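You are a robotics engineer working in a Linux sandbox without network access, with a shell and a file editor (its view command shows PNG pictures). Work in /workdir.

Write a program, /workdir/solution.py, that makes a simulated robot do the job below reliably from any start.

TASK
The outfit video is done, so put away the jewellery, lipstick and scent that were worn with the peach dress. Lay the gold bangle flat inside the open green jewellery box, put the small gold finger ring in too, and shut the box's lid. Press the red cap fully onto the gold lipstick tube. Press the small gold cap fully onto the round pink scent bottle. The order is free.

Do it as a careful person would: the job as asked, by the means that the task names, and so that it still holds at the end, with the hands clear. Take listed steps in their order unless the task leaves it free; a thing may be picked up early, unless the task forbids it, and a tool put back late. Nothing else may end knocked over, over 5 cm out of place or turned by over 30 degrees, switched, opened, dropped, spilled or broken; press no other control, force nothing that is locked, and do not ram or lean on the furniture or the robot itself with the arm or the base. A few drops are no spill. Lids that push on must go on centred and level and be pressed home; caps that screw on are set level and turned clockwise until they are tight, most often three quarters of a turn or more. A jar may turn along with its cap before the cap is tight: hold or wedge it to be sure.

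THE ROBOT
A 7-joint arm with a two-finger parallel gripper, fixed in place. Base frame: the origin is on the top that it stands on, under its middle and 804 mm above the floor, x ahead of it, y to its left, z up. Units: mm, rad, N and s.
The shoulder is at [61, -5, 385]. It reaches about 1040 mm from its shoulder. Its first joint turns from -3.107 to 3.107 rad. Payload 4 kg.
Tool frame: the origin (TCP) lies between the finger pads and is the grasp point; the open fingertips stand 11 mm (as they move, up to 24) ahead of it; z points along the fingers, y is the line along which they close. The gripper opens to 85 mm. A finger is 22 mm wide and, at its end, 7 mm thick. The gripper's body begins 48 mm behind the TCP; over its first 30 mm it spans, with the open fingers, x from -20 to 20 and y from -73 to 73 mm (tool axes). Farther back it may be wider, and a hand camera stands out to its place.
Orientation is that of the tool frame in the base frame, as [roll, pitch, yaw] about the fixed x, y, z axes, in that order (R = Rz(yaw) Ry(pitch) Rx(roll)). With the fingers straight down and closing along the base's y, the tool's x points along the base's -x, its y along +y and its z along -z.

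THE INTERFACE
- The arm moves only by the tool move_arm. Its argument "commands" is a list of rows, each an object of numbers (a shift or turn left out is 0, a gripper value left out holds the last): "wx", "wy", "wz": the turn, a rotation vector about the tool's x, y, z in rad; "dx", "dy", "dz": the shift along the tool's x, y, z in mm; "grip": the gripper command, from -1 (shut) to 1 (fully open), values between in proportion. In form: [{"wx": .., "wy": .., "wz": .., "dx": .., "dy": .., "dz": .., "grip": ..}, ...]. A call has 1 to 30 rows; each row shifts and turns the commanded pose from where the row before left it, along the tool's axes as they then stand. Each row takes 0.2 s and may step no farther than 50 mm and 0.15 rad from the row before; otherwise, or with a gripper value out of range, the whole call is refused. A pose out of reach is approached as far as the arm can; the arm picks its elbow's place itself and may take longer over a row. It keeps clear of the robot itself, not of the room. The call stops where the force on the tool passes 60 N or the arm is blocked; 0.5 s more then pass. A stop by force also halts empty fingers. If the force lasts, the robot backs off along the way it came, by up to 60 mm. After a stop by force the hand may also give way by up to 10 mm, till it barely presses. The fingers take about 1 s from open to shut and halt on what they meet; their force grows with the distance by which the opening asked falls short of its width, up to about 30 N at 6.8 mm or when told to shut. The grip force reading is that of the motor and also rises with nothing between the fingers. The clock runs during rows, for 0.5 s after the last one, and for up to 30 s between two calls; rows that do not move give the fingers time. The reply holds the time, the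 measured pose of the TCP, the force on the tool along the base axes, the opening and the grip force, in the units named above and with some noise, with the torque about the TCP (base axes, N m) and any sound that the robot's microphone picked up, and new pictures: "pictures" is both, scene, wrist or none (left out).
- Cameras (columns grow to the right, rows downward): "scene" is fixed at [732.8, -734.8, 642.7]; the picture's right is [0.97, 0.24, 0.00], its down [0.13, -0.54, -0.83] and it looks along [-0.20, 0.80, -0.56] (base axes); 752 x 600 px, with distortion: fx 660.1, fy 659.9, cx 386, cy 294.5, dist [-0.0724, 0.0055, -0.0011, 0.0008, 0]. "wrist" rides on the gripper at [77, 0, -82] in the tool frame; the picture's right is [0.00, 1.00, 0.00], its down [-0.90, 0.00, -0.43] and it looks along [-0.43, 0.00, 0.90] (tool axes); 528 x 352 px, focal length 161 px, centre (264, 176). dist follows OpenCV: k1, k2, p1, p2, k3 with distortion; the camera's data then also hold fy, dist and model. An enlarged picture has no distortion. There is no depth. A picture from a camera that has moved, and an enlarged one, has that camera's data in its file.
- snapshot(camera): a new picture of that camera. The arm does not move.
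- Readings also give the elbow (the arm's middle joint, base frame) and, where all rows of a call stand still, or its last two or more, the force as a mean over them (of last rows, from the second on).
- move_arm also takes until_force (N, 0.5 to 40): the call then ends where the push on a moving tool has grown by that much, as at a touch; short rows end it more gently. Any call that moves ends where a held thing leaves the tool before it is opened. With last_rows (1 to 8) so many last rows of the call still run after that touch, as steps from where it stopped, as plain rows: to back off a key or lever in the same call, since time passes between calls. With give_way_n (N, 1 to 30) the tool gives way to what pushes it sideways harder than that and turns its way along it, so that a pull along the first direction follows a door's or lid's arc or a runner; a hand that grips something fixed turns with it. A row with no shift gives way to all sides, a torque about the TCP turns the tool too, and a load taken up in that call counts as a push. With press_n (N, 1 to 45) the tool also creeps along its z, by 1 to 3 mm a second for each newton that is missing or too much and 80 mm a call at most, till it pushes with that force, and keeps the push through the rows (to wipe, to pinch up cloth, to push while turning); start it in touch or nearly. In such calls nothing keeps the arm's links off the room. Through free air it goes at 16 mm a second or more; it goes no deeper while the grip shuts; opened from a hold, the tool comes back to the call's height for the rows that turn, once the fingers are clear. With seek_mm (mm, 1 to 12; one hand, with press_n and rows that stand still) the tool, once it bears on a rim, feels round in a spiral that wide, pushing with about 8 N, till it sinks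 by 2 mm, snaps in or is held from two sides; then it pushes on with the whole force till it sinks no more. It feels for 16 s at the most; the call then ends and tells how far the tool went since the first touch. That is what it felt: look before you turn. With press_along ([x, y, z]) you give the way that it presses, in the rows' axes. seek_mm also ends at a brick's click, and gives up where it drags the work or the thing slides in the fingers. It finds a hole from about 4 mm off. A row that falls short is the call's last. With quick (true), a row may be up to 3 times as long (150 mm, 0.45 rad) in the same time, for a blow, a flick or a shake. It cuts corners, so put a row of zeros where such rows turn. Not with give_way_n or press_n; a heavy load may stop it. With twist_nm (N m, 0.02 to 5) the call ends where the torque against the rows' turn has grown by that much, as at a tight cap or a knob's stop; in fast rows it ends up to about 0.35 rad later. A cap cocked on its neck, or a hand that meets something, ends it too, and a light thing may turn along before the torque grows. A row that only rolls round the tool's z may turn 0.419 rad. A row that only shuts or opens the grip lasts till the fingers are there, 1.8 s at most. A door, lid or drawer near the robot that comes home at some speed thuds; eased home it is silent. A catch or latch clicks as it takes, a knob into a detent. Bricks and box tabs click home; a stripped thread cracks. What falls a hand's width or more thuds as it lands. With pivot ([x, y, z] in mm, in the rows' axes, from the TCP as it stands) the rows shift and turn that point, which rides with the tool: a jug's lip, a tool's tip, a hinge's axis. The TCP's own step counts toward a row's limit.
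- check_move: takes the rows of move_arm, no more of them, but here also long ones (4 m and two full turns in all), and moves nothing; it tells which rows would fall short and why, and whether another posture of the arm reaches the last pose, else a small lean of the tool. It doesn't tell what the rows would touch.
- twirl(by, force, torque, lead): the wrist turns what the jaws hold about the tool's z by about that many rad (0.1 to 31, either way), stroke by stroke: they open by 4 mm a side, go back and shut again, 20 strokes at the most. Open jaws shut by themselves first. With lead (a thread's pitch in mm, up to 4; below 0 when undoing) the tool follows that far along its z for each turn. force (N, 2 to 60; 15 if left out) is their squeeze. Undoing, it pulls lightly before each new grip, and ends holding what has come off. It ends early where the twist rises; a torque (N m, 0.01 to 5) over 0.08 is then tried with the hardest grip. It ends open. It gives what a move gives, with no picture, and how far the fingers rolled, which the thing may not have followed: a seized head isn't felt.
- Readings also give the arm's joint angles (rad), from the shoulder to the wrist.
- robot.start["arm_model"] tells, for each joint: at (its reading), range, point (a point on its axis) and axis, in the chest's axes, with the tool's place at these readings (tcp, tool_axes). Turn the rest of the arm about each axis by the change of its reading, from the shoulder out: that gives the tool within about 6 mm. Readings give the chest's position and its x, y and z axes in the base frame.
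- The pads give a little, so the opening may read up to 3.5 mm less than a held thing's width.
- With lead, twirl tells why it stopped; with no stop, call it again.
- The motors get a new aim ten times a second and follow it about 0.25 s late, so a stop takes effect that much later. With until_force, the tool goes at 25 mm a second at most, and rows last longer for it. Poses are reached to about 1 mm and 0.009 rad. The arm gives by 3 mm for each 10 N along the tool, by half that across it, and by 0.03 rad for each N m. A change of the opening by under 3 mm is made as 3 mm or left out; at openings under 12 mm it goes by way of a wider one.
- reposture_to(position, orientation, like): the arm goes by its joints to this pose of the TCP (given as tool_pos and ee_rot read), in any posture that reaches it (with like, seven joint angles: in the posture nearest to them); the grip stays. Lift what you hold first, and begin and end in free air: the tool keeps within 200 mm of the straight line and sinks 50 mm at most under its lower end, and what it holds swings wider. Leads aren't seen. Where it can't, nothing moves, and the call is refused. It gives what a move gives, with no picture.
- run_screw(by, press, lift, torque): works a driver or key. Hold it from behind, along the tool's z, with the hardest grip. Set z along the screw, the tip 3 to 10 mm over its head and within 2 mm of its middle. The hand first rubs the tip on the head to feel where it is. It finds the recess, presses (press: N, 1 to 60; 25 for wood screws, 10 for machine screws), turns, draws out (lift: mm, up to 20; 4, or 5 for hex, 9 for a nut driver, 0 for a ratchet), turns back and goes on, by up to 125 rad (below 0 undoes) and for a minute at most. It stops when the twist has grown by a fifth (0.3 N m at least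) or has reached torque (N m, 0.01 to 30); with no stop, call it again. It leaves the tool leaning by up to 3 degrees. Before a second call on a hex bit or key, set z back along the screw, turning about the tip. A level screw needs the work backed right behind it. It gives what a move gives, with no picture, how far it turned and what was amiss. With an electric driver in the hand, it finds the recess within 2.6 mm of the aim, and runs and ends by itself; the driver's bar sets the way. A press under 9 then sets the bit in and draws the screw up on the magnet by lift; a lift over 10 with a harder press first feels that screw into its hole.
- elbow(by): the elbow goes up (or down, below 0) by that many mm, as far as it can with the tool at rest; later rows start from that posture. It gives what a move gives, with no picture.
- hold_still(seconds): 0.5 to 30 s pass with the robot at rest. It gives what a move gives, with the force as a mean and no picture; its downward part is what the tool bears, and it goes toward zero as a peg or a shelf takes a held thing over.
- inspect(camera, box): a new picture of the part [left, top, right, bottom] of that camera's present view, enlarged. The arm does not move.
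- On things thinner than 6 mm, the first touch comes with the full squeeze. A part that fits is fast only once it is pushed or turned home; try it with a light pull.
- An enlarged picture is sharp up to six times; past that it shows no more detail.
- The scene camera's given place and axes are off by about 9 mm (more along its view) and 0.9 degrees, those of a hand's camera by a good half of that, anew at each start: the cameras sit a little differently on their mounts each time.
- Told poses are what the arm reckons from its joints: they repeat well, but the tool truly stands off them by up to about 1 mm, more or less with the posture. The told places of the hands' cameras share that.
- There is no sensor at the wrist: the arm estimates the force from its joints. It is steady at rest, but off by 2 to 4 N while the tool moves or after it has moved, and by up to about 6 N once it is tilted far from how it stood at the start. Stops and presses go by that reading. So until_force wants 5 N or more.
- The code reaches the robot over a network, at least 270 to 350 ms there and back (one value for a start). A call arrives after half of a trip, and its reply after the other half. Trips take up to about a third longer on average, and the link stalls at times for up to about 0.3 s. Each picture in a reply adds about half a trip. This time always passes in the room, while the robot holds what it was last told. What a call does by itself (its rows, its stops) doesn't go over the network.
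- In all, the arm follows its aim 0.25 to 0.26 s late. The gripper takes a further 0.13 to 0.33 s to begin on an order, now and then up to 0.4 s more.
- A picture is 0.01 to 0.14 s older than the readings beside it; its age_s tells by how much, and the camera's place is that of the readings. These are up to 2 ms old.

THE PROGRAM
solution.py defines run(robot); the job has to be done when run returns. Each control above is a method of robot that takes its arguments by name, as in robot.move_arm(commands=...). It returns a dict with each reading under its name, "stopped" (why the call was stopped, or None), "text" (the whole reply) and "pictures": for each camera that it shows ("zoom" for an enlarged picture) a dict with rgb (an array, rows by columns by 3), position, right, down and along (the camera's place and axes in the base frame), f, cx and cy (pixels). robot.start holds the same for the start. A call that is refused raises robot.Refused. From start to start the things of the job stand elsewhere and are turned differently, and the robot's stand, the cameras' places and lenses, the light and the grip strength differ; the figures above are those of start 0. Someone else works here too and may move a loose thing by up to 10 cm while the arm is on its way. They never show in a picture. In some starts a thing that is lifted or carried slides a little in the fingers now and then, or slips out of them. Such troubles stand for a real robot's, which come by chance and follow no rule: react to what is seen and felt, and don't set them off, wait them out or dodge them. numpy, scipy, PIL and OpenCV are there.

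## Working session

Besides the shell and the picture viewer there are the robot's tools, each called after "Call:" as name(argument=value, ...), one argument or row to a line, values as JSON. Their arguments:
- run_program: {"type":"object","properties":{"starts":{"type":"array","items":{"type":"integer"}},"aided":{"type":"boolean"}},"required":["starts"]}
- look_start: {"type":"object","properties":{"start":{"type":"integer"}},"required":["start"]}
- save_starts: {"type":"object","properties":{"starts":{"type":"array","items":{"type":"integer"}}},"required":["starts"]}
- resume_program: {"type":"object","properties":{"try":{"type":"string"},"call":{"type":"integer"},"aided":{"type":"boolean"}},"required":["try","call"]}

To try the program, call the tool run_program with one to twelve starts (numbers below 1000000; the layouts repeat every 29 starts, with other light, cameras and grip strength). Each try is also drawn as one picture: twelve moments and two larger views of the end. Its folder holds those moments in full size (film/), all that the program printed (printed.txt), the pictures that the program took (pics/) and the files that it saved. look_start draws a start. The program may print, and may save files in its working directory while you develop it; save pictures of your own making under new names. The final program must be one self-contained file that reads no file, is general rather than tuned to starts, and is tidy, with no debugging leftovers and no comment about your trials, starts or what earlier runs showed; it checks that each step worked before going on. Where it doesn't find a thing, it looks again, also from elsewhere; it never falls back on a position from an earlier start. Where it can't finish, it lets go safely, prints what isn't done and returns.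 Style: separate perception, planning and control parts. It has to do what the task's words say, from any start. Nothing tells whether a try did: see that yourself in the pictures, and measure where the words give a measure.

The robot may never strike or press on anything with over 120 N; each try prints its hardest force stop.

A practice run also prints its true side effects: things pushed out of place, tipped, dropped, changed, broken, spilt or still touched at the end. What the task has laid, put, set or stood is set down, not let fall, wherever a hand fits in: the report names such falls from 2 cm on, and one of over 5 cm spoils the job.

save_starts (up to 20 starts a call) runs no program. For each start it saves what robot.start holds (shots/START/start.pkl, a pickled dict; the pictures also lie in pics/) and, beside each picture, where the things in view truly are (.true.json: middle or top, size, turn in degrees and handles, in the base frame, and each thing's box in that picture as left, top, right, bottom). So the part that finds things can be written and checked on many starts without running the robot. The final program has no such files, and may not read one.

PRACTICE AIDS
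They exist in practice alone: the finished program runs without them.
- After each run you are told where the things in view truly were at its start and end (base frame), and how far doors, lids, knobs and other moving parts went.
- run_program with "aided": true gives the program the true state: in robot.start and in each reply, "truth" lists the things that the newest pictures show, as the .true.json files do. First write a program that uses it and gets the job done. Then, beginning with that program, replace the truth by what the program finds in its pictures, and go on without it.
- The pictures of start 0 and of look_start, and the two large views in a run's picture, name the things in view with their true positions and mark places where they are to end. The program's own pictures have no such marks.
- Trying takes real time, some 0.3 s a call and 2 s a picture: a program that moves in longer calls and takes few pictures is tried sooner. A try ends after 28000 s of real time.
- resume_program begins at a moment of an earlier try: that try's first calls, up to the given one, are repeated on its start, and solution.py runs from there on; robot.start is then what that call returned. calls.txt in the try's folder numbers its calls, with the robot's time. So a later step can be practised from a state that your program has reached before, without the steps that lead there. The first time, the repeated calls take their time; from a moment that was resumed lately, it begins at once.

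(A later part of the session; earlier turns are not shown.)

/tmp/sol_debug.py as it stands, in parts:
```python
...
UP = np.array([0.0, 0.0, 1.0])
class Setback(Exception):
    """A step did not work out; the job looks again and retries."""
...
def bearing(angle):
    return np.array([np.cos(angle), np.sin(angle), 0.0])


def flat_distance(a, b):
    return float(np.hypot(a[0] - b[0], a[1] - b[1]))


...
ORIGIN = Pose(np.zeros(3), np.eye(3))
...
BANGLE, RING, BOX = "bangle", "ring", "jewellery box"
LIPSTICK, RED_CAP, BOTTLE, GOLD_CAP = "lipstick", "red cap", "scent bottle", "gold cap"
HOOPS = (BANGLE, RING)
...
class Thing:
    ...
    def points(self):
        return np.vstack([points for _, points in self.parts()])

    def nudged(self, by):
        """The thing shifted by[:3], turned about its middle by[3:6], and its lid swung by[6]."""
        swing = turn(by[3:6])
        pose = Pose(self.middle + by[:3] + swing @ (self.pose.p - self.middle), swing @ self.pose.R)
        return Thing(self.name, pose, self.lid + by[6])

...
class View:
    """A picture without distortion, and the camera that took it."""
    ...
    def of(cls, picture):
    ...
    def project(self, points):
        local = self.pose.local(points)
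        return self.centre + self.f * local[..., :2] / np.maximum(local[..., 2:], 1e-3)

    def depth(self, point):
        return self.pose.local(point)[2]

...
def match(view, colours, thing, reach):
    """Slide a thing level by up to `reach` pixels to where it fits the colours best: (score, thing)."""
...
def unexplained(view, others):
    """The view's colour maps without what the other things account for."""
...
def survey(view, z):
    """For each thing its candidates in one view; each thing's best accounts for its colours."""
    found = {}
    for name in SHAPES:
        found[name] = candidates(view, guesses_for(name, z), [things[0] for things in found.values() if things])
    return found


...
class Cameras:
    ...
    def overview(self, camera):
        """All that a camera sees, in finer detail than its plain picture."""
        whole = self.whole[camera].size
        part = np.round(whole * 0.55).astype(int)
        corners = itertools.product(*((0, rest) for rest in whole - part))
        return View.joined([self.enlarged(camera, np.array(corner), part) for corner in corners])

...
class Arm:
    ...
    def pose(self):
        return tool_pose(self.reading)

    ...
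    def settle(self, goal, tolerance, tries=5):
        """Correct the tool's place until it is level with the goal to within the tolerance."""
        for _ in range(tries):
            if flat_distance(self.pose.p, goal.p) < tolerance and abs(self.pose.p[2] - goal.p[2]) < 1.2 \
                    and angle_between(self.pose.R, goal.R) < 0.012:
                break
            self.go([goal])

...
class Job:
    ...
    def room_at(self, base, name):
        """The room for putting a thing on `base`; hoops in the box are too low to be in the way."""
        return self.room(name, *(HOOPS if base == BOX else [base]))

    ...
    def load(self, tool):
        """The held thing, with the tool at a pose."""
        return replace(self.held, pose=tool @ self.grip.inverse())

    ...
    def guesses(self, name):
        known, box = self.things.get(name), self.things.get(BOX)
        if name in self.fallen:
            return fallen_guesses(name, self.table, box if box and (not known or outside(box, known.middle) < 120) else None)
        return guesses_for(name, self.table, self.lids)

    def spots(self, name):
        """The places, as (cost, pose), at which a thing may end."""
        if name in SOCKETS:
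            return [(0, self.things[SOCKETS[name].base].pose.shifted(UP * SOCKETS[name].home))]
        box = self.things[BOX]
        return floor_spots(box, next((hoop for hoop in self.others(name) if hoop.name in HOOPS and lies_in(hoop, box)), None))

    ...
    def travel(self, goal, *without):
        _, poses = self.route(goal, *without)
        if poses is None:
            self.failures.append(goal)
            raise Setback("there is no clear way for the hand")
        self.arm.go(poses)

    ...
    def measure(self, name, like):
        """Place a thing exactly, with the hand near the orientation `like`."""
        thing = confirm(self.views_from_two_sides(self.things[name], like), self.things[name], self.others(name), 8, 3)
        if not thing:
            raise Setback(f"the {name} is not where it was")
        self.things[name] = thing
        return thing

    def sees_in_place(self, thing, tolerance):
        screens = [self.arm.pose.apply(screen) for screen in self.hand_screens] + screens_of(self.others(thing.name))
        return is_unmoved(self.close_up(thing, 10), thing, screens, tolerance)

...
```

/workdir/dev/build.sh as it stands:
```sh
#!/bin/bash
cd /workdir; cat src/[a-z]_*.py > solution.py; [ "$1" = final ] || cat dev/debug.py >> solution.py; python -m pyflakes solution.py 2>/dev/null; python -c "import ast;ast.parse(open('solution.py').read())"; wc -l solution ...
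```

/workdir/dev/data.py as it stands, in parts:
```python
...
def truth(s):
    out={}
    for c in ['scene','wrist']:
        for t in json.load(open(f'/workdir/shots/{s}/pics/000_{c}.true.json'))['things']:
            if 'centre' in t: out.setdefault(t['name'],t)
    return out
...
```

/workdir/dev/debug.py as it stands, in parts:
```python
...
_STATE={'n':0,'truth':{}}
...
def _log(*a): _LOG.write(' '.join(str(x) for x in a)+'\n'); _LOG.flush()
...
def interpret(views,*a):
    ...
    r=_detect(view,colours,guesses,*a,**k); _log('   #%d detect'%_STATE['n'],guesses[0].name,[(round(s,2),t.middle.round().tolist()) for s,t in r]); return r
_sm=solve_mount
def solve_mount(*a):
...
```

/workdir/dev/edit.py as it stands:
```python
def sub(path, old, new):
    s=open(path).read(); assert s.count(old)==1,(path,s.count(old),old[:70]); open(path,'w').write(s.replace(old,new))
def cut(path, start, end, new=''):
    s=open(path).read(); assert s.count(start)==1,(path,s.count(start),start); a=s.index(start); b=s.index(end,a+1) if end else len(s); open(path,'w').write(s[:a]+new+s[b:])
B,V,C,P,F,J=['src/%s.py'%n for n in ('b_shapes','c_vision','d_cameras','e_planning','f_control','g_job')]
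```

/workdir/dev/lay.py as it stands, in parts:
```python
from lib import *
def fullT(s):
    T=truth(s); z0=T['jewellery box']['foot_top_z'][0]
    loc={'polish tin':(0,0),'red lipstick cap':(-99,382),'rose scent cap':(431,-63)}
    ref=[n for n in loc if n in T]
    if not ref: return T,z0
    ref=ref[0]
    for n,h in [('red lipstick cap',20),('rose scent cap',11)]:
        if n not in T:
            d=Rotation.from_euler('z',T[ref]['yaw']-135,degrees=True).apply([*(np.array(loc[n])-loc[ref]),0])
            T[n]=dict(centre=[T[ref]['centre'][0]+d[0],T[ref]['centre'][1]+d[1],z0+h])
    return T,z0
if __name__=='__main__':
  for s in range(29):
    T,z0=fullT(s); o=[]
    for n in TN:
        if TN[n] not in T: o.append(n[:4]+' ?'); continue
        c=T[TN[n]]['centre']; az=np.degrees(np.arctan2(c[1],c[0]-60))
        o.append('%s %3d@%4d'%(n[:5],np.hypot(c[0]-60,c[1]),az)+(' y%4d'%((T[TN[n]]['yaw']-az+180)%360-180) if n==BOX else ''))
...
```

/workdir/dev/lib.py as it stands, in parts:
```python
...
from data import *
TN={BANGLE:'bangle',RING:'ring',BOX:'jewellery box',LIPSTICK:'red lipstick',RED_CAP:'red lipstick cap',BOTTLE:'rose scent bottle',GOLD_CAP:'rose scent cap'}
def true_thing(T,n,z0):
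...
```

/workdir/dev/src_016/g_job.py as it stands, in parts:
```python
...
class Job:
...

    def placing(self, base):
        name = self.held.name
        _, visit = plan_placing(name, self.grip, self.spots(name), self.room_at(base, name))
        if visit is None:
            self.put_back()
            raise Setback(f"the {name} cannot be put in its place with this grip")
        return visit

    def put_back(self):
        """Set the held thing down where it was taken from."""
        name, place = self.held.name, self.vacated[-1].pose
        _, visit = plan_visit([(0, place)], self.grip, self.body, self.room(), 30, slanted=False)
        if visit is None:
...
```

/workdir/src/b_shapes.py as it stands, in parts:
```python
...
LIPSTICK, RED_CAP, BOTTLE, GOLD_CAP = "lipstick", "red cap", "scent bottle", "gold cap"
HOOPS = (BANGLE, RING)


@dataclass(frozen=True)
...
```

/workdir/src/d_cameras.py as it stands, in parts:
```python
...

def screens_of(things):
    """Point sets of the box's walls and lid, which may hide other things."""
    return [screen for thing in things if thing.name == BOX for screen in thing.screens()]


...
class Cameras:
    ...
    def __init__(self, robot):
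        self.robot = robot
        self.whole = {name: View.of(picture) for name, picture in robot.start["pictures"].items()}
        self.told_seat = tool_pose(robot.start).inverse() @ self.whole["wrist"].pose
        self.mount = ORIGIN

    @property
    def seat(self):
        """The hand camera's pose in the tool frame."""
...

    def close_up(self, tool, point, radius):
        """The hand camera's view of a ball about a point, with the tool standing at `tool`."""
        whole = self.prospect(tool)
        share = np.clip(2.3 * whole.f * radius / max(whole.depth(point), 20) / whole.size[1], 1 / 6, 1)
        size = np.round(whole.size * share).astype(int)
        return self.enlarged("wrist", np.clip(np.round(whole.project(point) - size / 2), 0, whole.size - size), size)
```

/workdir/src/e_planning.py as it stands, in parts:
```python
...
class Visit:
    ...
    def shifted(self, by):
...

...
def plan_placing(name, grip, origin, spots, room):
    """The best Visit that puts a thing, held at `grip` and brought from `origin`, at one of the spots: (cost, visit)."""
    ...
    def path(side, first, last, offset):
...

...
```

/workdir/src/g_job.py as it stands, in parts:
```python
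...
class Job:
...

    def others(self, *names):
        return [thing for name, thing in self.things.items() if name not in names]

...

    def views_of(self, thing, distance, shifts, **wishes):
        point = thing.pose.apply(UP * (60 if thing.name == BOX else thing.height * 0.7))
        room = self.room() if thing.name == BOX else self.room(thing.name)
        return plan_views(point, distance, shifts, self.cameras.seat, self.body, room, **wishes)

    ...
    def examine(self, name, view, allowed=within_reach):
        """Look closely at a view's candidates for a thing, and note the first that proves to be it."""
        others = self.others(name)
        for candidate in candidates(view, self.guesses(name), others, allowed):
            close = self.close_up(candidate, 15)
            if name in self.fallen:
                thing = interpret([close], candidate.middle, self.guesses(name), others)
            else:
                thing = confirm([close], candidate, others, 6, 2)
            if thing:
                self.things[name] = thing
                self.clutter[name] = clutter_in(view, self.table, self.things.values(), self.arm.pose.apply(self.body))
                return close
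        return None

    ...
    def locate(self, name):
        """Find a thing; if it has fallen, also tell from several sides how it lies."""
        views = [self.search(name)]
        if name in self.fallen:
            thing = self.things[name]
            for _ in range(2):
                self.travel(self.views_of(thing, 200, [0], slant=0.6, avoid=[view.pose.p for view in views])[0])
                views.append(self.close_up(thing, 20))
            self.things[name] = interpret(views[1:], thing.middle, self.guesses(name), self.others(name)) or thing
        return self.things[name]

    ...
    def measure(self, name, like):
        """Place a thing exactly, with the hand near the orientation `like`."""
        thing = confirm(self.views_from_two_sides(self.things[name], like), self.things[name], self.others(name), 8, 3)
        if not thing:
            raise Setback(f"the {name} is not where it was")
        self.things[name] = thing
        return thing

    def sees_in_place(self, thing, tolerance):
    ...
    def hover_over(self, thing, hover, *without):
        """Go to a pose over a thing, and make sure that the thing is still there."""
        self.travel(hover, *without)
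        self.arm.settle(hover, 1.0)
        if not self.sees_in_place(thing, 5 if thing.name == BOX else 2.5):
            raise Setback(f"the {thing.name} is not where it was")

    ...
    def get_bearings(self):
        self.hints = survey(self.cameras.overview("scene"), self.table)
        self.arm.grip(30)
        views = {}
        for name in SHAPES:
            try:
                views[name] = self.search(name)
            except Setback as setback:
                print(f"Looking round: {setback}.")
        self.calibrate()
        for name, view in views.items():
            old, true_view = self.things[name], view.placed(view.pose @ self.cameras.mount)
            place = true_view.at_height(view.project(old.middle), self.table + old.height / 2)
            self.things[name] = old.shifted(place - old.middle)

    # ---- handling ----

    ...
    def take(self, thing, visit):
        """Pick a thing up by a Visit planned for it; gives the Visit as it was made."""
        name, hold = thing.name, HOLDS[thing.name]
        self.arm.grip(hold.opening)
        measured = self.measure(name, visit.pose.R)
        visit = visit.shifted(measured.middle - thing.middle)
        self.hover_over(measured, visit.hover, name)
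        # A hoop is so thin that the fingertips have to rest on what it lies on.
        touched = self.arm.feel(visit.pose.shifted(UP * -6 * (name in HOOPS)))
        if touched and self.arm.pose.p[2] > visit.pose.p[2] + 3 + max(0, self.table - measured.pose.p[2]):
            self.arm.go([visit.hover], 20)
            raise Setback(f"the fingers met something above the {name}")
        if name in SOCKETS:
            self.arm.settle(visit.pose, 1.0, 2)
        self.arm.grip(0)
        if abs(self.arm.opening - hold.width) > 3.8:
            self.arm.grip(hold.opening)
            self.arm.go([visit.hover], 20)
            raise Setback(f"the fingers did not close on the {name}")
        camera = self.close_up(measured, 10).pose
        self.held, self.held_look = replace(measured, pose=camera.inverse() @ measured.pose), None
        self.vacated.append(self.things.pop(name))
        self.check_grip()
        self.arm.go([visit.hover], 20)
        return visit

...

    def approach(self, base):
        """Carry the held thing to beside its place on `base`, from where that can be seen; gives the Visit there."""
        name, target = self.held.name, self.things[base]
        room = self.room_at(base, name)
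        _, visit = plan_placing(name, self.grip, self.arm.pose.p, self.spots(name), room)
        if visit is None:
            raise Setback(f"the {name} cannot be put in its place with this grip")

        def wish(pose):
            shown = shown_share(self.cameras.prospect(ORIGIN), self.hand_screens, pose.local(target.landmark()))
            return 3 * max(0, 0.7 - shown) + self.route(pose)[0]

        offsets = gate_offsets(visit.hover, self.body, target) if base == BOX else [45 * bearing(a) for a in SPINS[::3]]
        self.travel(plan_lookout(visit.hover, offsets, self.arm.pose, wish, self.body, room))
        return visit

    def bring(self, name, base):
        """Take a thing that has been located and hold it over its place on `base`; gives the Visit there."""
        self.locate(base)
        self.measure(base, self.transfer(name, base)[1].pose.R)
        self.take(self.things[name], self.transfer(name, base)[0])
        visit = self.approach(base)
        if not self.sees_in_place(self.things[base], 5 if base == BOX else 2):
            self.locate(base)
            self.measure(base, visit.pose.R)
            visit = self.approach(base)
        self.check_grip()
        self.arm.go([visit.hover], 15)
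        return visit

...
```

```bash
cd /workdir; rm -rf dev/src_023; cp -r src dev/src_023; python - <<'E'
import sys; sys.path.insert(0,'dev')
from edit import *
sub(C,'''def screens_of(things):''','''def skew_of(view, things):
    """By how much, over its focal length, a view shows the things beside where they are."""
    shifts = []
    for thing in things:
        score, matched = match(view, view.colours, thing, int(35 * view.f / view.depth(thing.middle)))
        if score > 0.4:
            shifts.append(view.project(matched.middle) - view.project(thing.middle))
    return np.median(shifts, axis=0) / view.f if shifts else None


def displaced(view, thing, others):
    """The thing at another place nearby, if a view plainly shows it there rather than at its own; else None."""
    colours, scale = unexplained(view, others), view.f / view.depth(thing.middle)
    (here, _), (there, moved) = (match(view, colours, thing, int(reach * scale)) for reach in (12, 115))
    return moved if there > max(0.5, here + 0.2) and flat_distance(moved.middle, thing.middle) < 130 else None


def screens_of(things):''')
sub(C,'''        self.mount = ORIGIN

''','''        self.mount = ORIGIN
        self.scene_skew = None

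''')
sub(C,'''    def close_up(self, tool, point, radius):''','''    def glance(self):
        """The scene camera's plain picture, with its measured skew allowed for."""
        view = View.of(self.robot.snapshot(camera="scene")["pictures"]["scene"])
        return View(view.rgb, view.pose, view.f, view.centre + self.scene_skew * view.f)

    def close_up(self, tool, point, radius):''')
sub(B,'''HOOPS = (BANGLE, RING)
''','''HOOPS = (BANGLE, RING)
TALL_THINGS = (BOX, BOTTLE, LIPSTICK, RED_CAP)
''')
sub(J,'''    def others(self, *names):''','''    def note(self, thing):
        """Record a thing, and give it as recorded: no hoop lies lower than the table."""
        sunk = max(0, self.table - thing.points()[:, 2].min()) if thing.name in HOOPS else 0
        self.things[thing.name] = thing.shifted(UP * sunk)
        return self.things[thing.name]

    def others(self, *names):''')
sub(J,'''    def views_of(self, thing, distance, shifts, **wishes):
''','''    def watch(self):
        """Follow, roughly, the tall things that someone has moved; gives their names."""
        if self.cameras.scene_skew is None:
            return []
        view = self.cameras.glance()
        moved = [displaced(view, self.things[name], self.others(name)) for name in TALL_THINGS if name in self.things]
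        return [self.note(thing).name for thing in moved if thing]

    def views_of(self, thing, distance, shifts, **wishes):
        self.watch()
''')
sub(J,'''                self.things[name] = thing
                self.clutter[name]''','''                self.note(thing)
                self.clutter[name]''')
sub(J,'''            self.things[name] = interpret(views[1:], thing.middle, self.guesses(name), self.others(name)) or thing
''','''            self.note(interpret(views[1:], thing.middle, self.guesses(name), self.others(name)) or thing)
''')
sub(J,'''            raise Setback(f"the {name} is not where it was")
        self.things[name] = thing
        return thing
''','''            raise Setback(f"the {name} is not where it was")
        return self.note(thing)
''')
sub(J,'''        """Go to a pose over a thing, and make sure that the thing is still there."""
        self.travel(hover, *without)
        self.arm.settle(hover, 1.0)
''','''        """Go to a pose over a thing, and make sure that the thing is still there and no other has come near."""
        self.travel(hover, *without)
        self.arm.settle(hover, 1.0)
        for name in self.watch():
            raise Setback(f"the {name} has been moved")
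''')
sub(J,'''        self.hints = survey(self.cameras.overview("scene"), self.table)
''','''        scene = self.cameras.overview("scene")
        self.hints = survey(scene, self.table)
''')
sub(J,'''            self.things[name] = old.shifted(place - old.middle)
''','''            self.things[name] = old.shifted(place - old.middle)
        self.cameras.scene_skew = skew_of(scene, [self.things[name] for name in TALL_THINGS if name in views])
''')
sub(J,''' + 3 + max(0, self.table - measured.pose.p[2]):''',''' + 3:''')
sub(J,'''        visit = self.approach(base)
        if not self.sees_in_place(self.things[base], 5 if base == BOX else 2):
''','''        visit = base not in self.watch() and self.approach(base)
        if not visit or not self.sees_in_place(self.things[base], 5 if base == BOX else 2):
''')
sub(J,'''            self.measure(base, visit.pose.R)
            visit = self.approach(base)
''','''            self.measure(base, self.placing(base).pose.R)
            visit = self.approach(base)
''')
sub(J,'''    def approach(self, base):
        """Carry the held thing to beside its place on `base`, from where that can be seen; gives the Visit there."""
        name, target = self.held.name, self.things[base]
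        room = self.room_at(base, name)
        _, visit = plan_placing(name, self.grip, self.arm.pose.p, self.spots(name), room)
        if visit is None:
            raise Setback(f"the {name} cannot be put in its place with this grip")
''','''    def placing(self, base):
        """The Visit that puts the held thing in its place on `base`."""
        name = self.held.name
        _, visit = plan_placing(name, self.grip, self.arm.pose.p, self.spots(name), self.room_at(base, name))
        if visit is None:
            raise Setback(f"the {name} cannot be put in its place with this grip")
        return visit

    def approach(self, base):
        """Carry the held thing to beside its place on `base`, from where that can be seen; gives the Visit there."""
        visit, target, room = self.placing(base), self.things[base], self.room_at(base, self.held.name)
''')
sub('dev/debug.py','''_sm=solve_mount''','''_displaced=displaced
def displaced(view,thing,others):
    colours, scale = unexplained(view, others), view.f / view.depth(thing.middle)
    (here,near),(there,moved)=(match(view, colours, thing, int(reach * scale)) for reach in (12, 115))
    r=_displaced(view,thing,others)
    _log('   #%d watch'%_STATE['n'],thing.name,'here %.2f off %.0f there %.2f off %.0f'%(here,flat_distance(near.middle,thing.middle),there,flat_distance(moved.middle,thing.middle)),'ALARM %s'%moved.middle if r else ''); return r
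_sm=solve_mount''')
E
dev/build.sh; cd dev; cat > watch1.py <<'E'
from lay import *
import time
np.set_printoptions(precision=0,suppress=True)
rng=np.random.default_rng(0); miss=[];err=[];fa=0;n=0;skews=0
for s in range(29):
    T=truth(s); z0=T['jewellery box']['foot_top_z'][0]; th={k:true_thing(T,k,z0) for k in TN if TN[k] in T}
    v=View.of(load(s)['pictures']['scene']); sk=skew_of(v,[th[k] for k in TALL_THINGS if k in th])
    v=View(v.rgb,v.pose,v.f,v.centre+sk*v.f); o=[]
    for k in TALL_THINGS:
        if k not in th: continue
        oth=[t for m,t in th.items() if m!=k]; t0=time.time()
        fa+=displaced(v,th[k],oth) is not None; dt=time.time()-t0; got=0
        for _ in range(6):
            b=th[k].nudged(np.r_[bearing(rng.uniform(0,7))*rng.uniform(40,100),0,0,rng.uniform(-.2,.2),0]); r=displaced(v,b,oth)
            if r: got+=1; err.append((flat_distance(r.middle,th[k].middle),s,k))
        o.append('%s %d'%(k[:5],got))
    print(s,(sk*v.f),*o,end=' | ')
print('\nfalse',fa,'dt',dt,np.percentile([e[0] for e in err],[50,90,99]),sorted(err)[-5:])
E
OMP_NUM_THREADS=1 python watch1.py
```

```text
2071 solution.py
0 [1. 1.] jewel 5 scent 6 lipst 6 red c 6 | 1 [-7.  1.] jewel 6 scent 6 lipst 6 red c 6 | 2 [ 7. -0.] jewel 6 scent 6 lipst 6 red c 0 | 3 [-11.   6.] jewel 1 scent 6 lipst 6 | 4 [ 2. 16.] jewel 6 scent 6 lipst 6 red c 6 | 5 [-4.  2.] jewel 6 scent 6 lipst 6 red c 6 | 6 [-3.  9.] jewel 6 scent 3 lipst 6 red c 5 | 7 [-4. 12.] jewel 3 scent 0 lipst 6 red c 6 | 8 [-1. -5.] jewel 5 scent 6 lipst 5 | 9 [-3. -7.] jewel 6 scent 4 lipst 6 red c 0 | 10 [-4. -3.] jewel 6 scent 0 lipst 6 red c 6 | 11 [  1. -10.] jewel 5 scent 3 lipst 6 | 12 [-2. -1.] jewel 5 scent 6 lipst 6 red c 6 | 13 [ 5. -5.] jewel 6 scent 6 lipst 6 red c 6 | 14 [-9. -3.] jewel 6 scent 6 lipst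 6 | 15 [-2. -5.] jewel 6 scent 5 lipst 0 | 16 [-6. -7.] jewel 6 scent 1 lipst 6 red c 6 | 17 [-4.  1.] jewel 6 scent 1 lipst 6 | 18 [-6. -2.] jewel 6 scent 6 lipst 6 | 19 [-3.  4.] jewel 5 scent 3 lipst 6 red c 6 | 20 [-2.  2.] jewel 4 scent 5 lipst 6 | 21 [-5.  8.] jewel 6 scent 5 lipst 6 red c 0 | 22 [-14.   0.] jewel 6 scent 1 lipst 6 | 23 [-2. -1.] jewel 0 scent 6 lipst 6 | 24 [ -7. -10.] jewel 6 scent 0 lipst 6 red c 6 | 25 [-11.   9.] jewel 6 scent 0 lipst 6 red c 6 | 26 [ 2. 13.] jewel 4 scent 4 lipst 6 red c 6 | 27 [-8. -7.] jewel 1 scent 2 lipst 6 red c 0 | 28 [-6.  1.] jewel 6 scent 3 lipst 6 | 
false 0 dt 0.004679203033447266 [ 4. 10. 17.] [(17.085629973853113, 18, 'scent bottle'), (17.77822479853689, 18, 'scent bottle'), (18.087503381736667, 18, 'scent bottle'), (18.5894443164208, 24, 'jewellery box'), (19.662174187067563, 11, 'jewellery box')]
```

```bash
cd /workdir && wc -l src/*.py solution.py && cat dev/build.sh && cat dev/brief.sh
```

```text
    24 src/a_head.py
   231 src/b_shapes.py
   269 src/c_vision.py
   228 src/d_cameras.py
   559 src/e_planning.py
   120 src/f_control.py
   545 src/g_job.py
  2071 solution.py
  4047 total
#!/bin/bash
cd /workdir; cat src/[a-z]_*.py > solution.py; [ "$1" = final ] || cat dev/debug.py >> solution.py; python -m pyflakes solution.py 2>/dev/null; python -c "import ast;ast.parse(open('solution.py').read())"; wc -l solution.py
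#!/bin/bash
# brief.sh RUN [from-pattern] : condensed log
awk -v p="${2:-^>}" '$0~p{f=1} f' /workdir/runs/$1/log.txt | grep -v -E "detect|> search|> sees_in|> locate|^< (bring|stow|cap|take|put_on) " | grep -E "^>|^<|rows [0-9]+ +F|g=|REL|TRUTH|stopped|fit |plan|interpret|mount|snap|thud|pop" | sed -e 's/q \[[^]]*\]//; s/; the commanded.*//; s/ cpu [0-9]*//; s/rot \[0. 0. 0.\]//; s/  */ /g' | cut -c1-165
```

```bash
cd /workdir && cat src/g_job.py
```

```text
# ======================================================================================
# The job
# ======================================================================================

ROUNDS, ATTEMPTS = 3, 4
HARMLESS_FALL = 25.0
CAP_GAP = 2.5             # the largest gap that is measured under a cap that is home
SEARCH_PLACES = [(520, -0.1), (400, 0.7), (760, -0.3), (330, 1.4), (780, 0.4), (300, -0.2), (620, 1.0)]


class Job:
    """Knows where the things are and what the hand holds, and does the steps."""

    def __init__(self, robot):
        self.arm = Arm(robot)
        self.cameras = Cameras(robot)
        self.table = 0.0
        self.things = {}          # those that the hand camera has confirmed
        self.hints = {}           # where the scene camera suggests them
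        self.clutter = {}         # round each thing
        self.fallen = {}          # how far each thing fell that has not been set down since
        self.vacated = []         # things as they lay where they were taken from
        self.failures = []        # poses of the tool at the setbacks of the present step
        self.lids = (LID_OPEN,)   # the angles at which the lid may be
        self.held = None          # the thing in the hand, in the hand camera's frame
        self.held_look = None     # the same as the pictures show it, in the tool frame

    # ---- what is known ----

    def note(self, thing):
        """Record a thing, and give it as recorded: no hoop lies lower than the table."""
        sunk = max(0, self.table - thing.points()[:, 2].min()) if thing.name in HOOPS else 0
        self.things[thing.name] = thing.shifted(UP * sunk)
        return self.things[thing.name]

    def others(self, *names):
        return [thing for name, thing in self.things.items() if name not in names]

    def room(self, *without):
        clutter = np.vstack([np.empty((0, 2)), *self.clutter.values()])
        return Room.among(self.table, self.others(*without), clutter, self.failures)

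    def room_at(self, base, name):
        """The room for putting a thing on `base`; hoops in the box are too low to be in the way."""
        return self.room(name, *(HOOPS if base == BOX else [base]))

    @property
    def grip(self):
        """The tool's pose in the frame of the held thing."""
        return (self.cameras.seat @ self.held.pose).inverse()

    def load(self, tool):
        """The held thing, with the tool at a pose."""
        return replace(self.held, pose=tool @ self.grip.inverse())

    @property
    def body(self):
        return carried_body(self.held.name, self.grip) if self.held else hand_points(round(self.arm.opening))

    @property
    def hand_screens(self):
        """What the hand and its load hide from the hand camera, in the tool frame."""
        return hand_screens(round(self.arm.opening)) + (self.load(ORIGIN).screens() if self.held else [])

    def guesses(self, name):
        known, box = self.things.get(name), self.things.get(BOX)
        if name in self.fallen:
            return fallen_guesses(name, self.table, box if box and (not known or outside(box, known.middle) < 120) else None)
        return guesses_for(name, self.table, self.lids)

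    def spots(self, name):
        """The places, as (cost, pose), at which a thing may end."""
        if name in SOCKETS:
            return [(0, self.things[SOCKETS[name].base].pose.shifted(UP * SOCKETS[name].home))]
        box = self.things[BOX]
        return floor_spots(box, next((hoop for hoop in self.others(name) if hoop.name in HOOPS and lies_in(hoop, box)), None))

    def free_places(self):
        """The places on the table from which things have been taken, the latest last."""
        return [thing.middle for thing in self.vacated if thing.points()[:, 2].min() < self.table + 4]

    # ---- moving and looking ----

    def route(self, goal, *without):
        box = self.things.get(BOX)
        shun = box if self.held and box and box.lid > LID_SHUT else None
        return plan_route(self.arm.pose, self.arm.twist, goal, self.body, self.room(*without), shun)

    def travel(self, goal, *without):
        _, poses = self.route(goal, *without)
        if poses is None:
            self.failures.append(goal)
            raise Setback("there is no clear way for the hand")
        self.arm.go(poses)

    def watch(self):
        """Follow, roughly, the tall things that someone has moved; gives their names."""
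        if self.cameras.scene_skew is None:
            return []
        view = self.cameras.glance()
        moved = [displaced(view, self.things[name], self.others(name)) for name in TALL_THINGS if name in self.things]
        return [self.note(thing).name for thing in moved if thing]

    def views_of(self, thing, distance, shifts, **wishes):
        self.watch()
        point = thing.pose.apply(UP * (60 if thing.name == BOX else thing.height * 0.7))
        room = self.room() if thing.name == BOX else self.room(thing.name)
        return plan_views(point, distance, shifts, self.cameras.seat, self.body, room, **wishes)

    def close_up(self, thing, margin):
        points = thing.points()
        middle = (points.min(0) + points.max(0)) / 2
        return self.cameras.close_up(self.arm.pose, middle, np.linalg.norm(points - middle, axis=1).max() + margin)

    def examine(self, name, view, allowed=within_reach):
        """Look closely at a view's candidates for a thing, and note the first that proves to be it."""
        others = self.others(name)
        for candidate in candidates(view, self.guesses(name), others, allowed):
            close = self.close_up(candidate, 15)
            if name in self.fallen:
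                thing = interpret([close], candidate.middle, self.guesses(name), others)
            else:
                thing = confirm([close], candidate, others, 6, 2)
            if thing:
                self.note(thing)
                self.clutter[name] = clutter_in(view, self.table, self.things.values(), self.arm.pose.apply(self.body))
                return close
        return None

    def look_round(self, hint, sides):
        """Look for a thing near a place, from up to so many sides."""
        tried = []
        for _ in range(sides):
            self.travel(self.views_of(hint, 420 if hint.name == BOX else 330, [0], avoid=tried)[0])
            view = self.close_up(hint, 130)
            tried.append(view.pose.p)
            close = self.examine(hint.name, view, lambda point, margin: flat_distance(point, hint.middle) < 170 + margin)
            if close:
                return close
        return None

    def search(self, name):
        """A close view of a thing: where it was, where the scene camera shows it, or else anywhere on the table."""
        hints = [self.things[name]] if name in self.things else self.hints.pop(name, [])[:1]
        close = hints and self.look_round(hints[0], 3 if name in self.fallen else 2)
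        if not close:
            self.things.pop(name, None)
            for hint in candidates(self.cameras.overview("scene"), self.guesses(name), [])[:2]:
                close = close or self.look_round(hint, 2)
        for distance, angle in SEARCH_PLACES:
            if not close:
                self.travel(self.views_of(Thing(RING, level(table_place(distance, angle, self.table))), 400, [0])[0])
                close = self.examine(name, self.cameras.overview("wrist"))
        if not close:
            if name in HOLDS:
                self.fallen.setdefault(name, 0.0)
            raise Setback(f"the {name} is not to be seen")
        return close

    def locate(self, name):
        """Find a thing; if it has fallen, also tell from several sides how it lies."""
        views = [self.search(name)]
        if name in self.fallen:
            thing = self.things[name]
            for _ in range(2):
                self.travel(self.views_of(thing, 200, [0], slant=0.6, avoid=[view.pose.p for view in views])[0])
                views.append(self.close_up(thing, 20))
            self.note(interpret(views[1:], thing.middle, self.guesses(name), self.others(name)) or thing)
        return self.things[name]

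    def views_from_two_sides(self, thing, like):
        """Close views of a thing from two places near the orientation `like`."""
        views = []
        for pose in self.views_of(thing, 270 if thing.name == BOX else 185, [-35, 35], like=like):
            self.travel(pose)
            views.append(self.close_up(thing, 12))
        return views

    def measure(self, name, like):
        """Place a thing exactly, with the hand near the orientation `like`."""
        thing = confirm(self.views_from_two_sides(self.things[name], like), self.things[name], self.others(name), 8, 3)
        if not thing:
            raise Setback(f"the {name} is not where it was")
        return self.note(thing)

    def sees_in_place(self, thing, tolerance):
        screens = [self.arm.pose.apply(screen) for screen in self.hand_screens] + screens_of(self.others(thing.name))
        return is_unmoved(self.close_up(thing, 10), thing, screens, tolerance)

    def hover_over(self, thing, hover, *without):
        """Go to a pose over a thing, and make sure that the thing is still there and no other has come near."""
        self.travel(hover, *without)
        self.arm.settle(hover, 1.0)
        for name in self.watch():
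            raise Setback(f"the {name} has been moved")
        if not self.sees_in_place(thing, 5 if thing.name == BOX else 2.5):
            raise Setback(f"the {thing.name} is not where it was")

    def calibrate(self):
        """Measure how the hand camera sits and how high the table is, by viewing one thing from all round."""
        plans = [(name, calibration_poses(self.things[name].middle, self.cameras.seat, self.room()))
                 for name in (RING, BANGLE, GOLD_CAP, RED_CAP) if name in self.things]
        for name, poses in sorted(plans, key=lambda plan: -len(plan[1])):
            thing, sightings = self.things[name], []
            for pose in poses:
                self.travel(pose)
                view = self.close_up(thing, 28)
                seen = confirm([view], thing, [], 28, 15)
                if seen:
                    sightings.append((view, view.project(seen.middle)))
            if len(sightings) >= 6:
                mount, middle, misses = solve_mount(sightings, thing.middle)
                if np.sum(misses < 1.1) >= max(6, 0.7 * len(misses)):
                    self.cameras.mount, self.table = mount, middle[2] - thing.height / 2
                    return
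        raise Setback("the hand camera could not be calibrated")

    def get_bearings(self):
        scene = self.cameras.overview("scene")
        self.hints = survey(scene, self.table)
        self.arm.grip(30)
        views = {}
        for name in SHAPES:
            try:
                views[name] = self.search(name)
            except Setback as setback:
                print(f"Looking round: {setback}.")
        self.calibrate()
        for name, view in views.items():
            old, true_view = self.things[name], view.placed(view.pose @ self.cameras.mount)
            place = true_view.at_height(view.project(old.middle), self.table + old.height / 2)
            self.things[name] = old.shifted(place - old.middle)
        self.cameras.scene_skew = skew_of(scene, [self.things[name] for name in TALL_THINGS if name in views])

    # ---- handling ----

    def is_holding(self):
        return self.arm.opening > HOLDS[self.held.name].width - 3.8

    def check_grip(self):
        """Make sure that the thing is still held, and allow for any slide between the fingers."""
        if not self.is_holding():
            raise Setback(f"the {self.held.name} is not in the hand")
        seat, thing = self.cameras.seat, self.load(ORIGIN)
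        view = self.close_up(self.load(self.arm.pose), 10)
        near, fingers = view.placed(seat), hand_screens(round(self.arm.opening))
        if self.held_look is None:
            thing = fit([near], thing, (0, 2), 3, fingers).thing
        result = fit([near], self.held_look or thing, (2, 1, 2, 0.01, 0.03, 0.01), 4, fingers)
        if self.held_look is None:
            self.held_look = result.thing
        elif result.support > 0.5 and outline_shift(near, result.thing, self.held_look) > 0.8:
            thing = replace(thing, pose=result.thing.pose @ self.held_look.pose.inverse() @ thing.pose)
            self.held_look = result.thing
        self.held = replace(thing, pose=seat.inverse() @ thing.pose)
        return view

    def take(self, thing, visit):
        """Pick a thing up by a Visit planned for it; gives the Visit as it was made."""
        name, hold = thing.name, HOLDS[thing.name]
        self.arm.grip(hold.opening)
        measured = self.measure(name, visit.pose.R)
        visit = visit.shifted(measured.middle - thing.middle)
        self.hover_over(measured, visit.hover, name)
        # A hoop is so thin that the fingertips have to rest on what it lies on.
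        touched = self.arm.feel(visit.pose.shifted(UP * -6 * (name in HOOPS)))
        if touched and self.arm.pose.p[2] > visit.pose.p[2] + 3:
            self.arm.go([visit.hover], 20)
            raise Setback(f"the fingers met something above the {name}")
        if name in SOCKETS:
            self.arm.settle(visit.pose, 1.0, 2)
        self.arm.grip(0)
        if abs(self.arm.opening - hold.width) > 3.8:
            self.arm.grip(hold.opening)
            self.arm.go([visit.hover], 20)
            raise Setback(f"the fingers did not close on the {name}")
        camera = self.close_up(measured, 10).pose
        self.held, self.held_look = replace(measured, pose=camera.inverse() @ measured.pose), None
        self.vacated.append(self.things.pop(name))
        self.check_grip()
        self.arm.go([visit.hover], 20)
        return visit

    def set_down(self, visit):
        """From the hover, lower the held thing until it is borne; let go and draw back."""
        self.arm.settle(visit.hover, 1.0)
        self.arm.feel(visit.pose.shifted(UP * -12))
        if not self.is_holding():
            raise Setback(f"the {self.held.name} slipped out")
        self.arm.rise(1.0)
        self.let_go()
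        self.arm.go([visit.hover], 20)

    def let_go(self):
        """Open the fingers; how the thing lies is unsure until it has been looked at."""
        name = self.held.name
        self.things[name], self.held, self.fallen[name] = self.load(self.arm.pose), None, 0.0
        self.arm.grip(release_opening(name))

    def put_back(self):
        """Set the held thing down where a thing was taken from, or else right below."""
        self.check_grip()
        spots = [(0.3 * age, level([*place[:2], self.table + 1])) for age, place in enumerate(self.free_places()[::-1])]
        _, visit = plan_visit(spots, self.grip, self.body, self.room(), 30)
        if visit and self.route(visit.hover)[1]:
            self.travel(visit.hover)
        else:
            height = self.load(self.arm.pose).pose.p[2] - self.table
            visit = Visit(self.arm.pose.shifted(UP * -height), self.arm.pose)
        self.set_down(visit)

    def transfer(self, name, base):
        visits = plan_transfer(self.things[name], self.room(name), self.spots(name), self.room_at(base, name))
        if visits is None:
            raise Setback(f"the hand cannot take the {name} as it lies")
        return visits

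    def placing(self, base):
        """The Visit that puts the held thing in its place on `base`."""
        name = self.held.name
        _, visit = plan_placing(name, self.grip, self.arm.pose.p, self.spots(name), self.room_at(base, name))
        if visit is None:
            raise Setback(f"the {name} cannot be put in its place with this grip")
        return visit

    def approach(self, base):
        """Carry the held thing to beside its place on `base`, from where that can be seen; gives the Visit there."""
        visit, target, room = self.placing(base), self.things[base], self.room_at(base, self.held.name)

        def wish(pose):
            shown = shown_share(self.cameras.prospect(ORIGIN), self.hand_screens, pose.local(target.landmark()))
            return 3 * max(0, 0.7 - shown) + self.route(pose)[0]

        offsets = gate_offsets(visit.hover, self.body, target) if base == BOX else [45 * bearing(a) for a in SPINS[::3]]
        self.travel(plan_lookout(visit.hover, offsets, self.arm.pose, wish, self.body, room))
        return visit

    def bring(self, name, base):
        """Take a thing that has been located and hold it over its place on `base`; gives the Visit there."""
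        self.locate(base)
        self.measure(base, self.transfer(name, base)[1].pose.R)
        self.take(self.things[name], self.transfer(name, base)[0])
        visit = base not in self.watch() and self.approach(base)
        if not visit or not self.sees_in_place(self.things[base], 5 if base == BOX else 2):
            self.locate(base)
            self.measure(base, self.placing(base).pose.R)
            visit = self.approach(base)
        self.check_grip()
        self.arm.go([visit.hover], 15)
        return visit

    def draw_out(self, ring):
        """If upright fingers cannot get round the ring, draw it over the table to where they can."""
        visit, way = plan_drawing(ring, self.room(RING))
        if visit:
            self.arm.grip(DRAWING_OPENING)
            self.hover_over(ring, visit.hover, RING)
            self.arm.feel(visit.pose.shifted(UP * -6))
            self.arm.go([self.arm.pose.shifted(way - UP * 0.5)], 5)
            self.arm.go([self.arm.pose.shifted(visit.hover.p - visit.pose.p)], 10)
            self.things[RING] = ring.shifted(way)
            self.locate(RING)

    def stand_up(self, name):
        """Turn a fallen cap, grip by grip, until it stands on its mouth."""
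        for _ in range(5):
            cap = self.locate(name)
            if cap.axis[2] > 0.7:
                del self.fallen[name]
                return
            spots = [cap.middle] * bool(cap.middle[2] < self.table + 30) + self.free_places()
            _, visits = plan_righting(cap, self.room(name), spots)
            if visits is None:
                raise Setback(f"the hand cannot take the {name} as it lies")
            self.take(cap, visits[0])
            self.travel(visits[1].hover)
            self.set_down(visits[1])
        raise Setback(f"the {name} does not stand upright")

    def lay_again(self, hoop):
        """Lift a hoop that has fallen into the box and set it down properly, if the fingers fit round it."""
        room = self.room(hoop.name)
        visits = plan_transfer(hoop, room, [(0, hoop.pose)], room)
        if visits:
            self.set_down(self.take(hoop, visits[0]))

    def push_home(self, cap):
        """Press a cap that sits loosely on its place, from above with the shut fingers."""
        self.arm.grip(0)
        visit = plan_pushing(cap, self.room(cap.name, SOCKETS[cap.name].base))
        self.hover_over(cap, visit.hover)
        self.arm.go([visit.pose.shifted(UP * 4)], 5)
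        self.arm.press(visit.pose, np.inf, visit.pose.p[2] - self.gap_under(cap))
        self.arm.go([visit.hover], 20)

    def is_stowed(self, name):
        """Whether a hoop is seen to lie in the box, near where it is thought to be."""
        box, thought = self.things[BOX], self.things.get(name)
        if not thought:
            return False
        flat = Thing(name, level([*thought.middle[:2], box.pose.p[2] + BOX_FLOOR]))
        hoop = interpret(self.views_from_two_sides(flat, self.arm.pose.R), thought.middle, [flat, thought], self.others(name))
        self.things[name] = hoop or thought
        return bool(hoop) and lies_in(hoop, box)

    def gap_under(self, cap):
        """How far a cap stands above its home."""
        socket = SOCKETS[cap.name]
        return cap.pose.p[2] - self.things[socket.base].pose.p[2] - socket.home

    # ---- the steps ----

    def stow(self, name):
        """Lay the bangle or the ring in the box."""
        hoop = self.locate(name)
        if BOX not in self.things or not lies_in(hoop, self.things[BOX]):
            if name == RING:
                self.draw_out(hoop)
            self.set_down(self.bring(name, BOX))
        elif self.fallen.get(name, 0) > HARMLESS_FALL:
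            self.lay_again(hoop)
        if not self.is_stowed(name):
            raise Setback(f"the {name} does not lie properly in the box")
        self.fallen[name] = 0.0

    def shut_lid(self, _):
        """Make sure that both hoops are in the box, and ease the lid down by its knob."""
        box = self.locate(BOX)
        for name in HOOPS:
            if box.lid > LID_SHUT and not self.is_stowed(name):
                self.stow(name)
                box = self.locate(BOX)
        if box.lid > LID_SHUT:
            self.arm.grip(KNOB_WIDTH + 16)
            box = self.measure(BOX, plan_closing(box, self.room(BOX, *HOOPS))[0].R)
            above, first, *arc = plan_closing(box, self.room(BOX, *HOOPS))
            self.hover_over(box, above)
            self.lids = (LID_OPEN, 0.0)
            if self.arm.feel(first):
                raise Setback("the fingers met the lid")
            self.arm.settle(first, 1.0, 2)
            self.arm.grip(0)
            if abs(self.arm.opening - KNOB_WIDTH) > 4.5:
                self.arm.grip(KNOB_WIDTH + 16)
                raise Setback("the fingers did not close on the knob")
            self.arm.follow(arc[:-1], 5)
            self.arm.feel(arc[-1].shifted(UP * -6), 1.0)
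            self.things[BOX], short = replace(box, lid=0.0), self.arm.pose.p[2] - arc[-1].p[2]
            self.arm.grip(KNOB_WIDTH + 16)
            self.arm.rise(50)
            if short > 6:
                raise Setback("the lid did not come right down")
        if self.measure(BOX, self.arm.pose.R).lid > LID_SHUT:
            raise Setback("the lid is not shut")

    def put_on(self, name):
        """Take a cap, guide it onto its place and press; tells whether it snapped."""
        socket = SOCKETS[name]
        if name in self.fallen:
            self.stand_up(name)
        else:
            self.locate(name)
        visit = self.bring(name, socket.base)
        mouth = self.check_grip().pose.apply(self.held.pose.p)
        home = self.arm.pose.shifted(self.things[socket.base].pose.apply(UP * socket.home) - mouth)
        rim = home.p[2] + socket.rim - socket.home
        for offset in [(0, 0), (0.7, 0), (-0.7, 0), (0, 0.7), (0, -0.7), (1.5, 0), (-1.5, 0)]:
            line = home.shifted(turn(UP * heading_of(home.R)) @ [*offset, 0])
            self.arm.settle(line.shifted(UP * (rim + 4 - line.p[2])), 0.35)
            outcome = self.arm.press(line, rim, home.p[2])
            if not self.is_holding():
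                raise Setback(f"the {name} slipped out")
            if outcome != "rim":
                self.let_go()
                self.arm.rise(45)
                return outcome == "home"
            self.arm.rise(8)
        self.arm.go([visit.hover], 20)
        raise Setback(f"the {name} catches on the rim")

    def seated(self, name):
        """The cap, measured, if it sits on the thing that it belongs to; else None."""
        socket = SOCKETS[name]
        cap, base = self.things.get(name), self.things.get(socket.base)
        if not cap or not base or flat_distance(cap.middle, base.middle) > 15:
            return None
        views = self.views_from_two_sides(cap, attitude(heading_of(self.arm.pose.R), 0.5))
        guesses = [Thing(name, base.pose.shifted(UP * height)) for height in np.arange(socket.home, socket.rim + 12, 4)]
        best = max((fit(views, guess, (1, 1, 3), 2.5) for guess in guesses), key=lambda result: result.support)
        if best.support < 0.55:
            return None
        self.things[name] = best.thing
        return best.thing

    def cap(self, name):
        """Press a cap fully onto the thing that it belongs to."""
        snapped = False
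        cap = self.seated(name)
        if not cap:
            snapped = self.put_on(name)
            cap = self.seated(name)
        if cap and (not snapped or self.gap_under(cap) > CAP_GAP):
            self.push_home(cap)
            cap = self.seated(name)
        if not cap or self.gap_under(cap) > CAP_GAP:
            raise Setback(f"the {name} is not on")

    def withdraw(self):
        """Note a thing that has slipped out, put back one that is still held, and get the hand clear."""
        if self.held and not self.is_holding():
            name, place = self.held.name, self.load(self.arm.pose).pose.p
            self.things[name], self.held = Thing(name, level([*place[:2], self.table])), None
            self.fallen[name] = place[2] - self.table
        if self.held:
            self.put_back()
        self.arm.rise(max(0, self.table + CLUTTER_HEIGHT - self.arm.pose.apply(self.body)[:, 2].min()))
        self.arm.unwind()

    def attempt(self, step, *arguments):
        """Do a step, retrying after setbacks; tells whether it got done."""
        self.failures = []
        for _ in range(ATTEMPTS):
            try:
                self.withdraw()
                step(*arguments)
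                return True
            except Exception as trouble:    # whatever it is, the hand must not be left holding or touching anything
                print(f"Setback: {trouble}.")
                self.failures.append(self.arm.pose)
        return False


def run(robot):
    job = Job(robot)
    job.attempt(job.get_bearings)
    left = {BANGLE: (job.stow, "the bangle is not in the box"), RING: (job.stow, "the ring is not in the box"),
            BOX: (job.shut_lid, "the lid is not shut"),
            RED_CAP: (job.cap, "the lipstick is not capped"), GOLD_CAP: (job.cap, "the scent is not capped")}
    for _ in range(ROUNDS):
        for name, (step, _) in list(left.items()):
            is_due = name != BOX or left.keys().isdisjoint(HOOPS)
            if is_due and job.attempt(step, name):
                del left[name]
    undone = [what for _, what in left.values()] + ["the hand is not clear"] * (not job.attempt(job.withdraw))
    print("Not done: " + "; ".join(undone) + "." if undone else "All done.")
```

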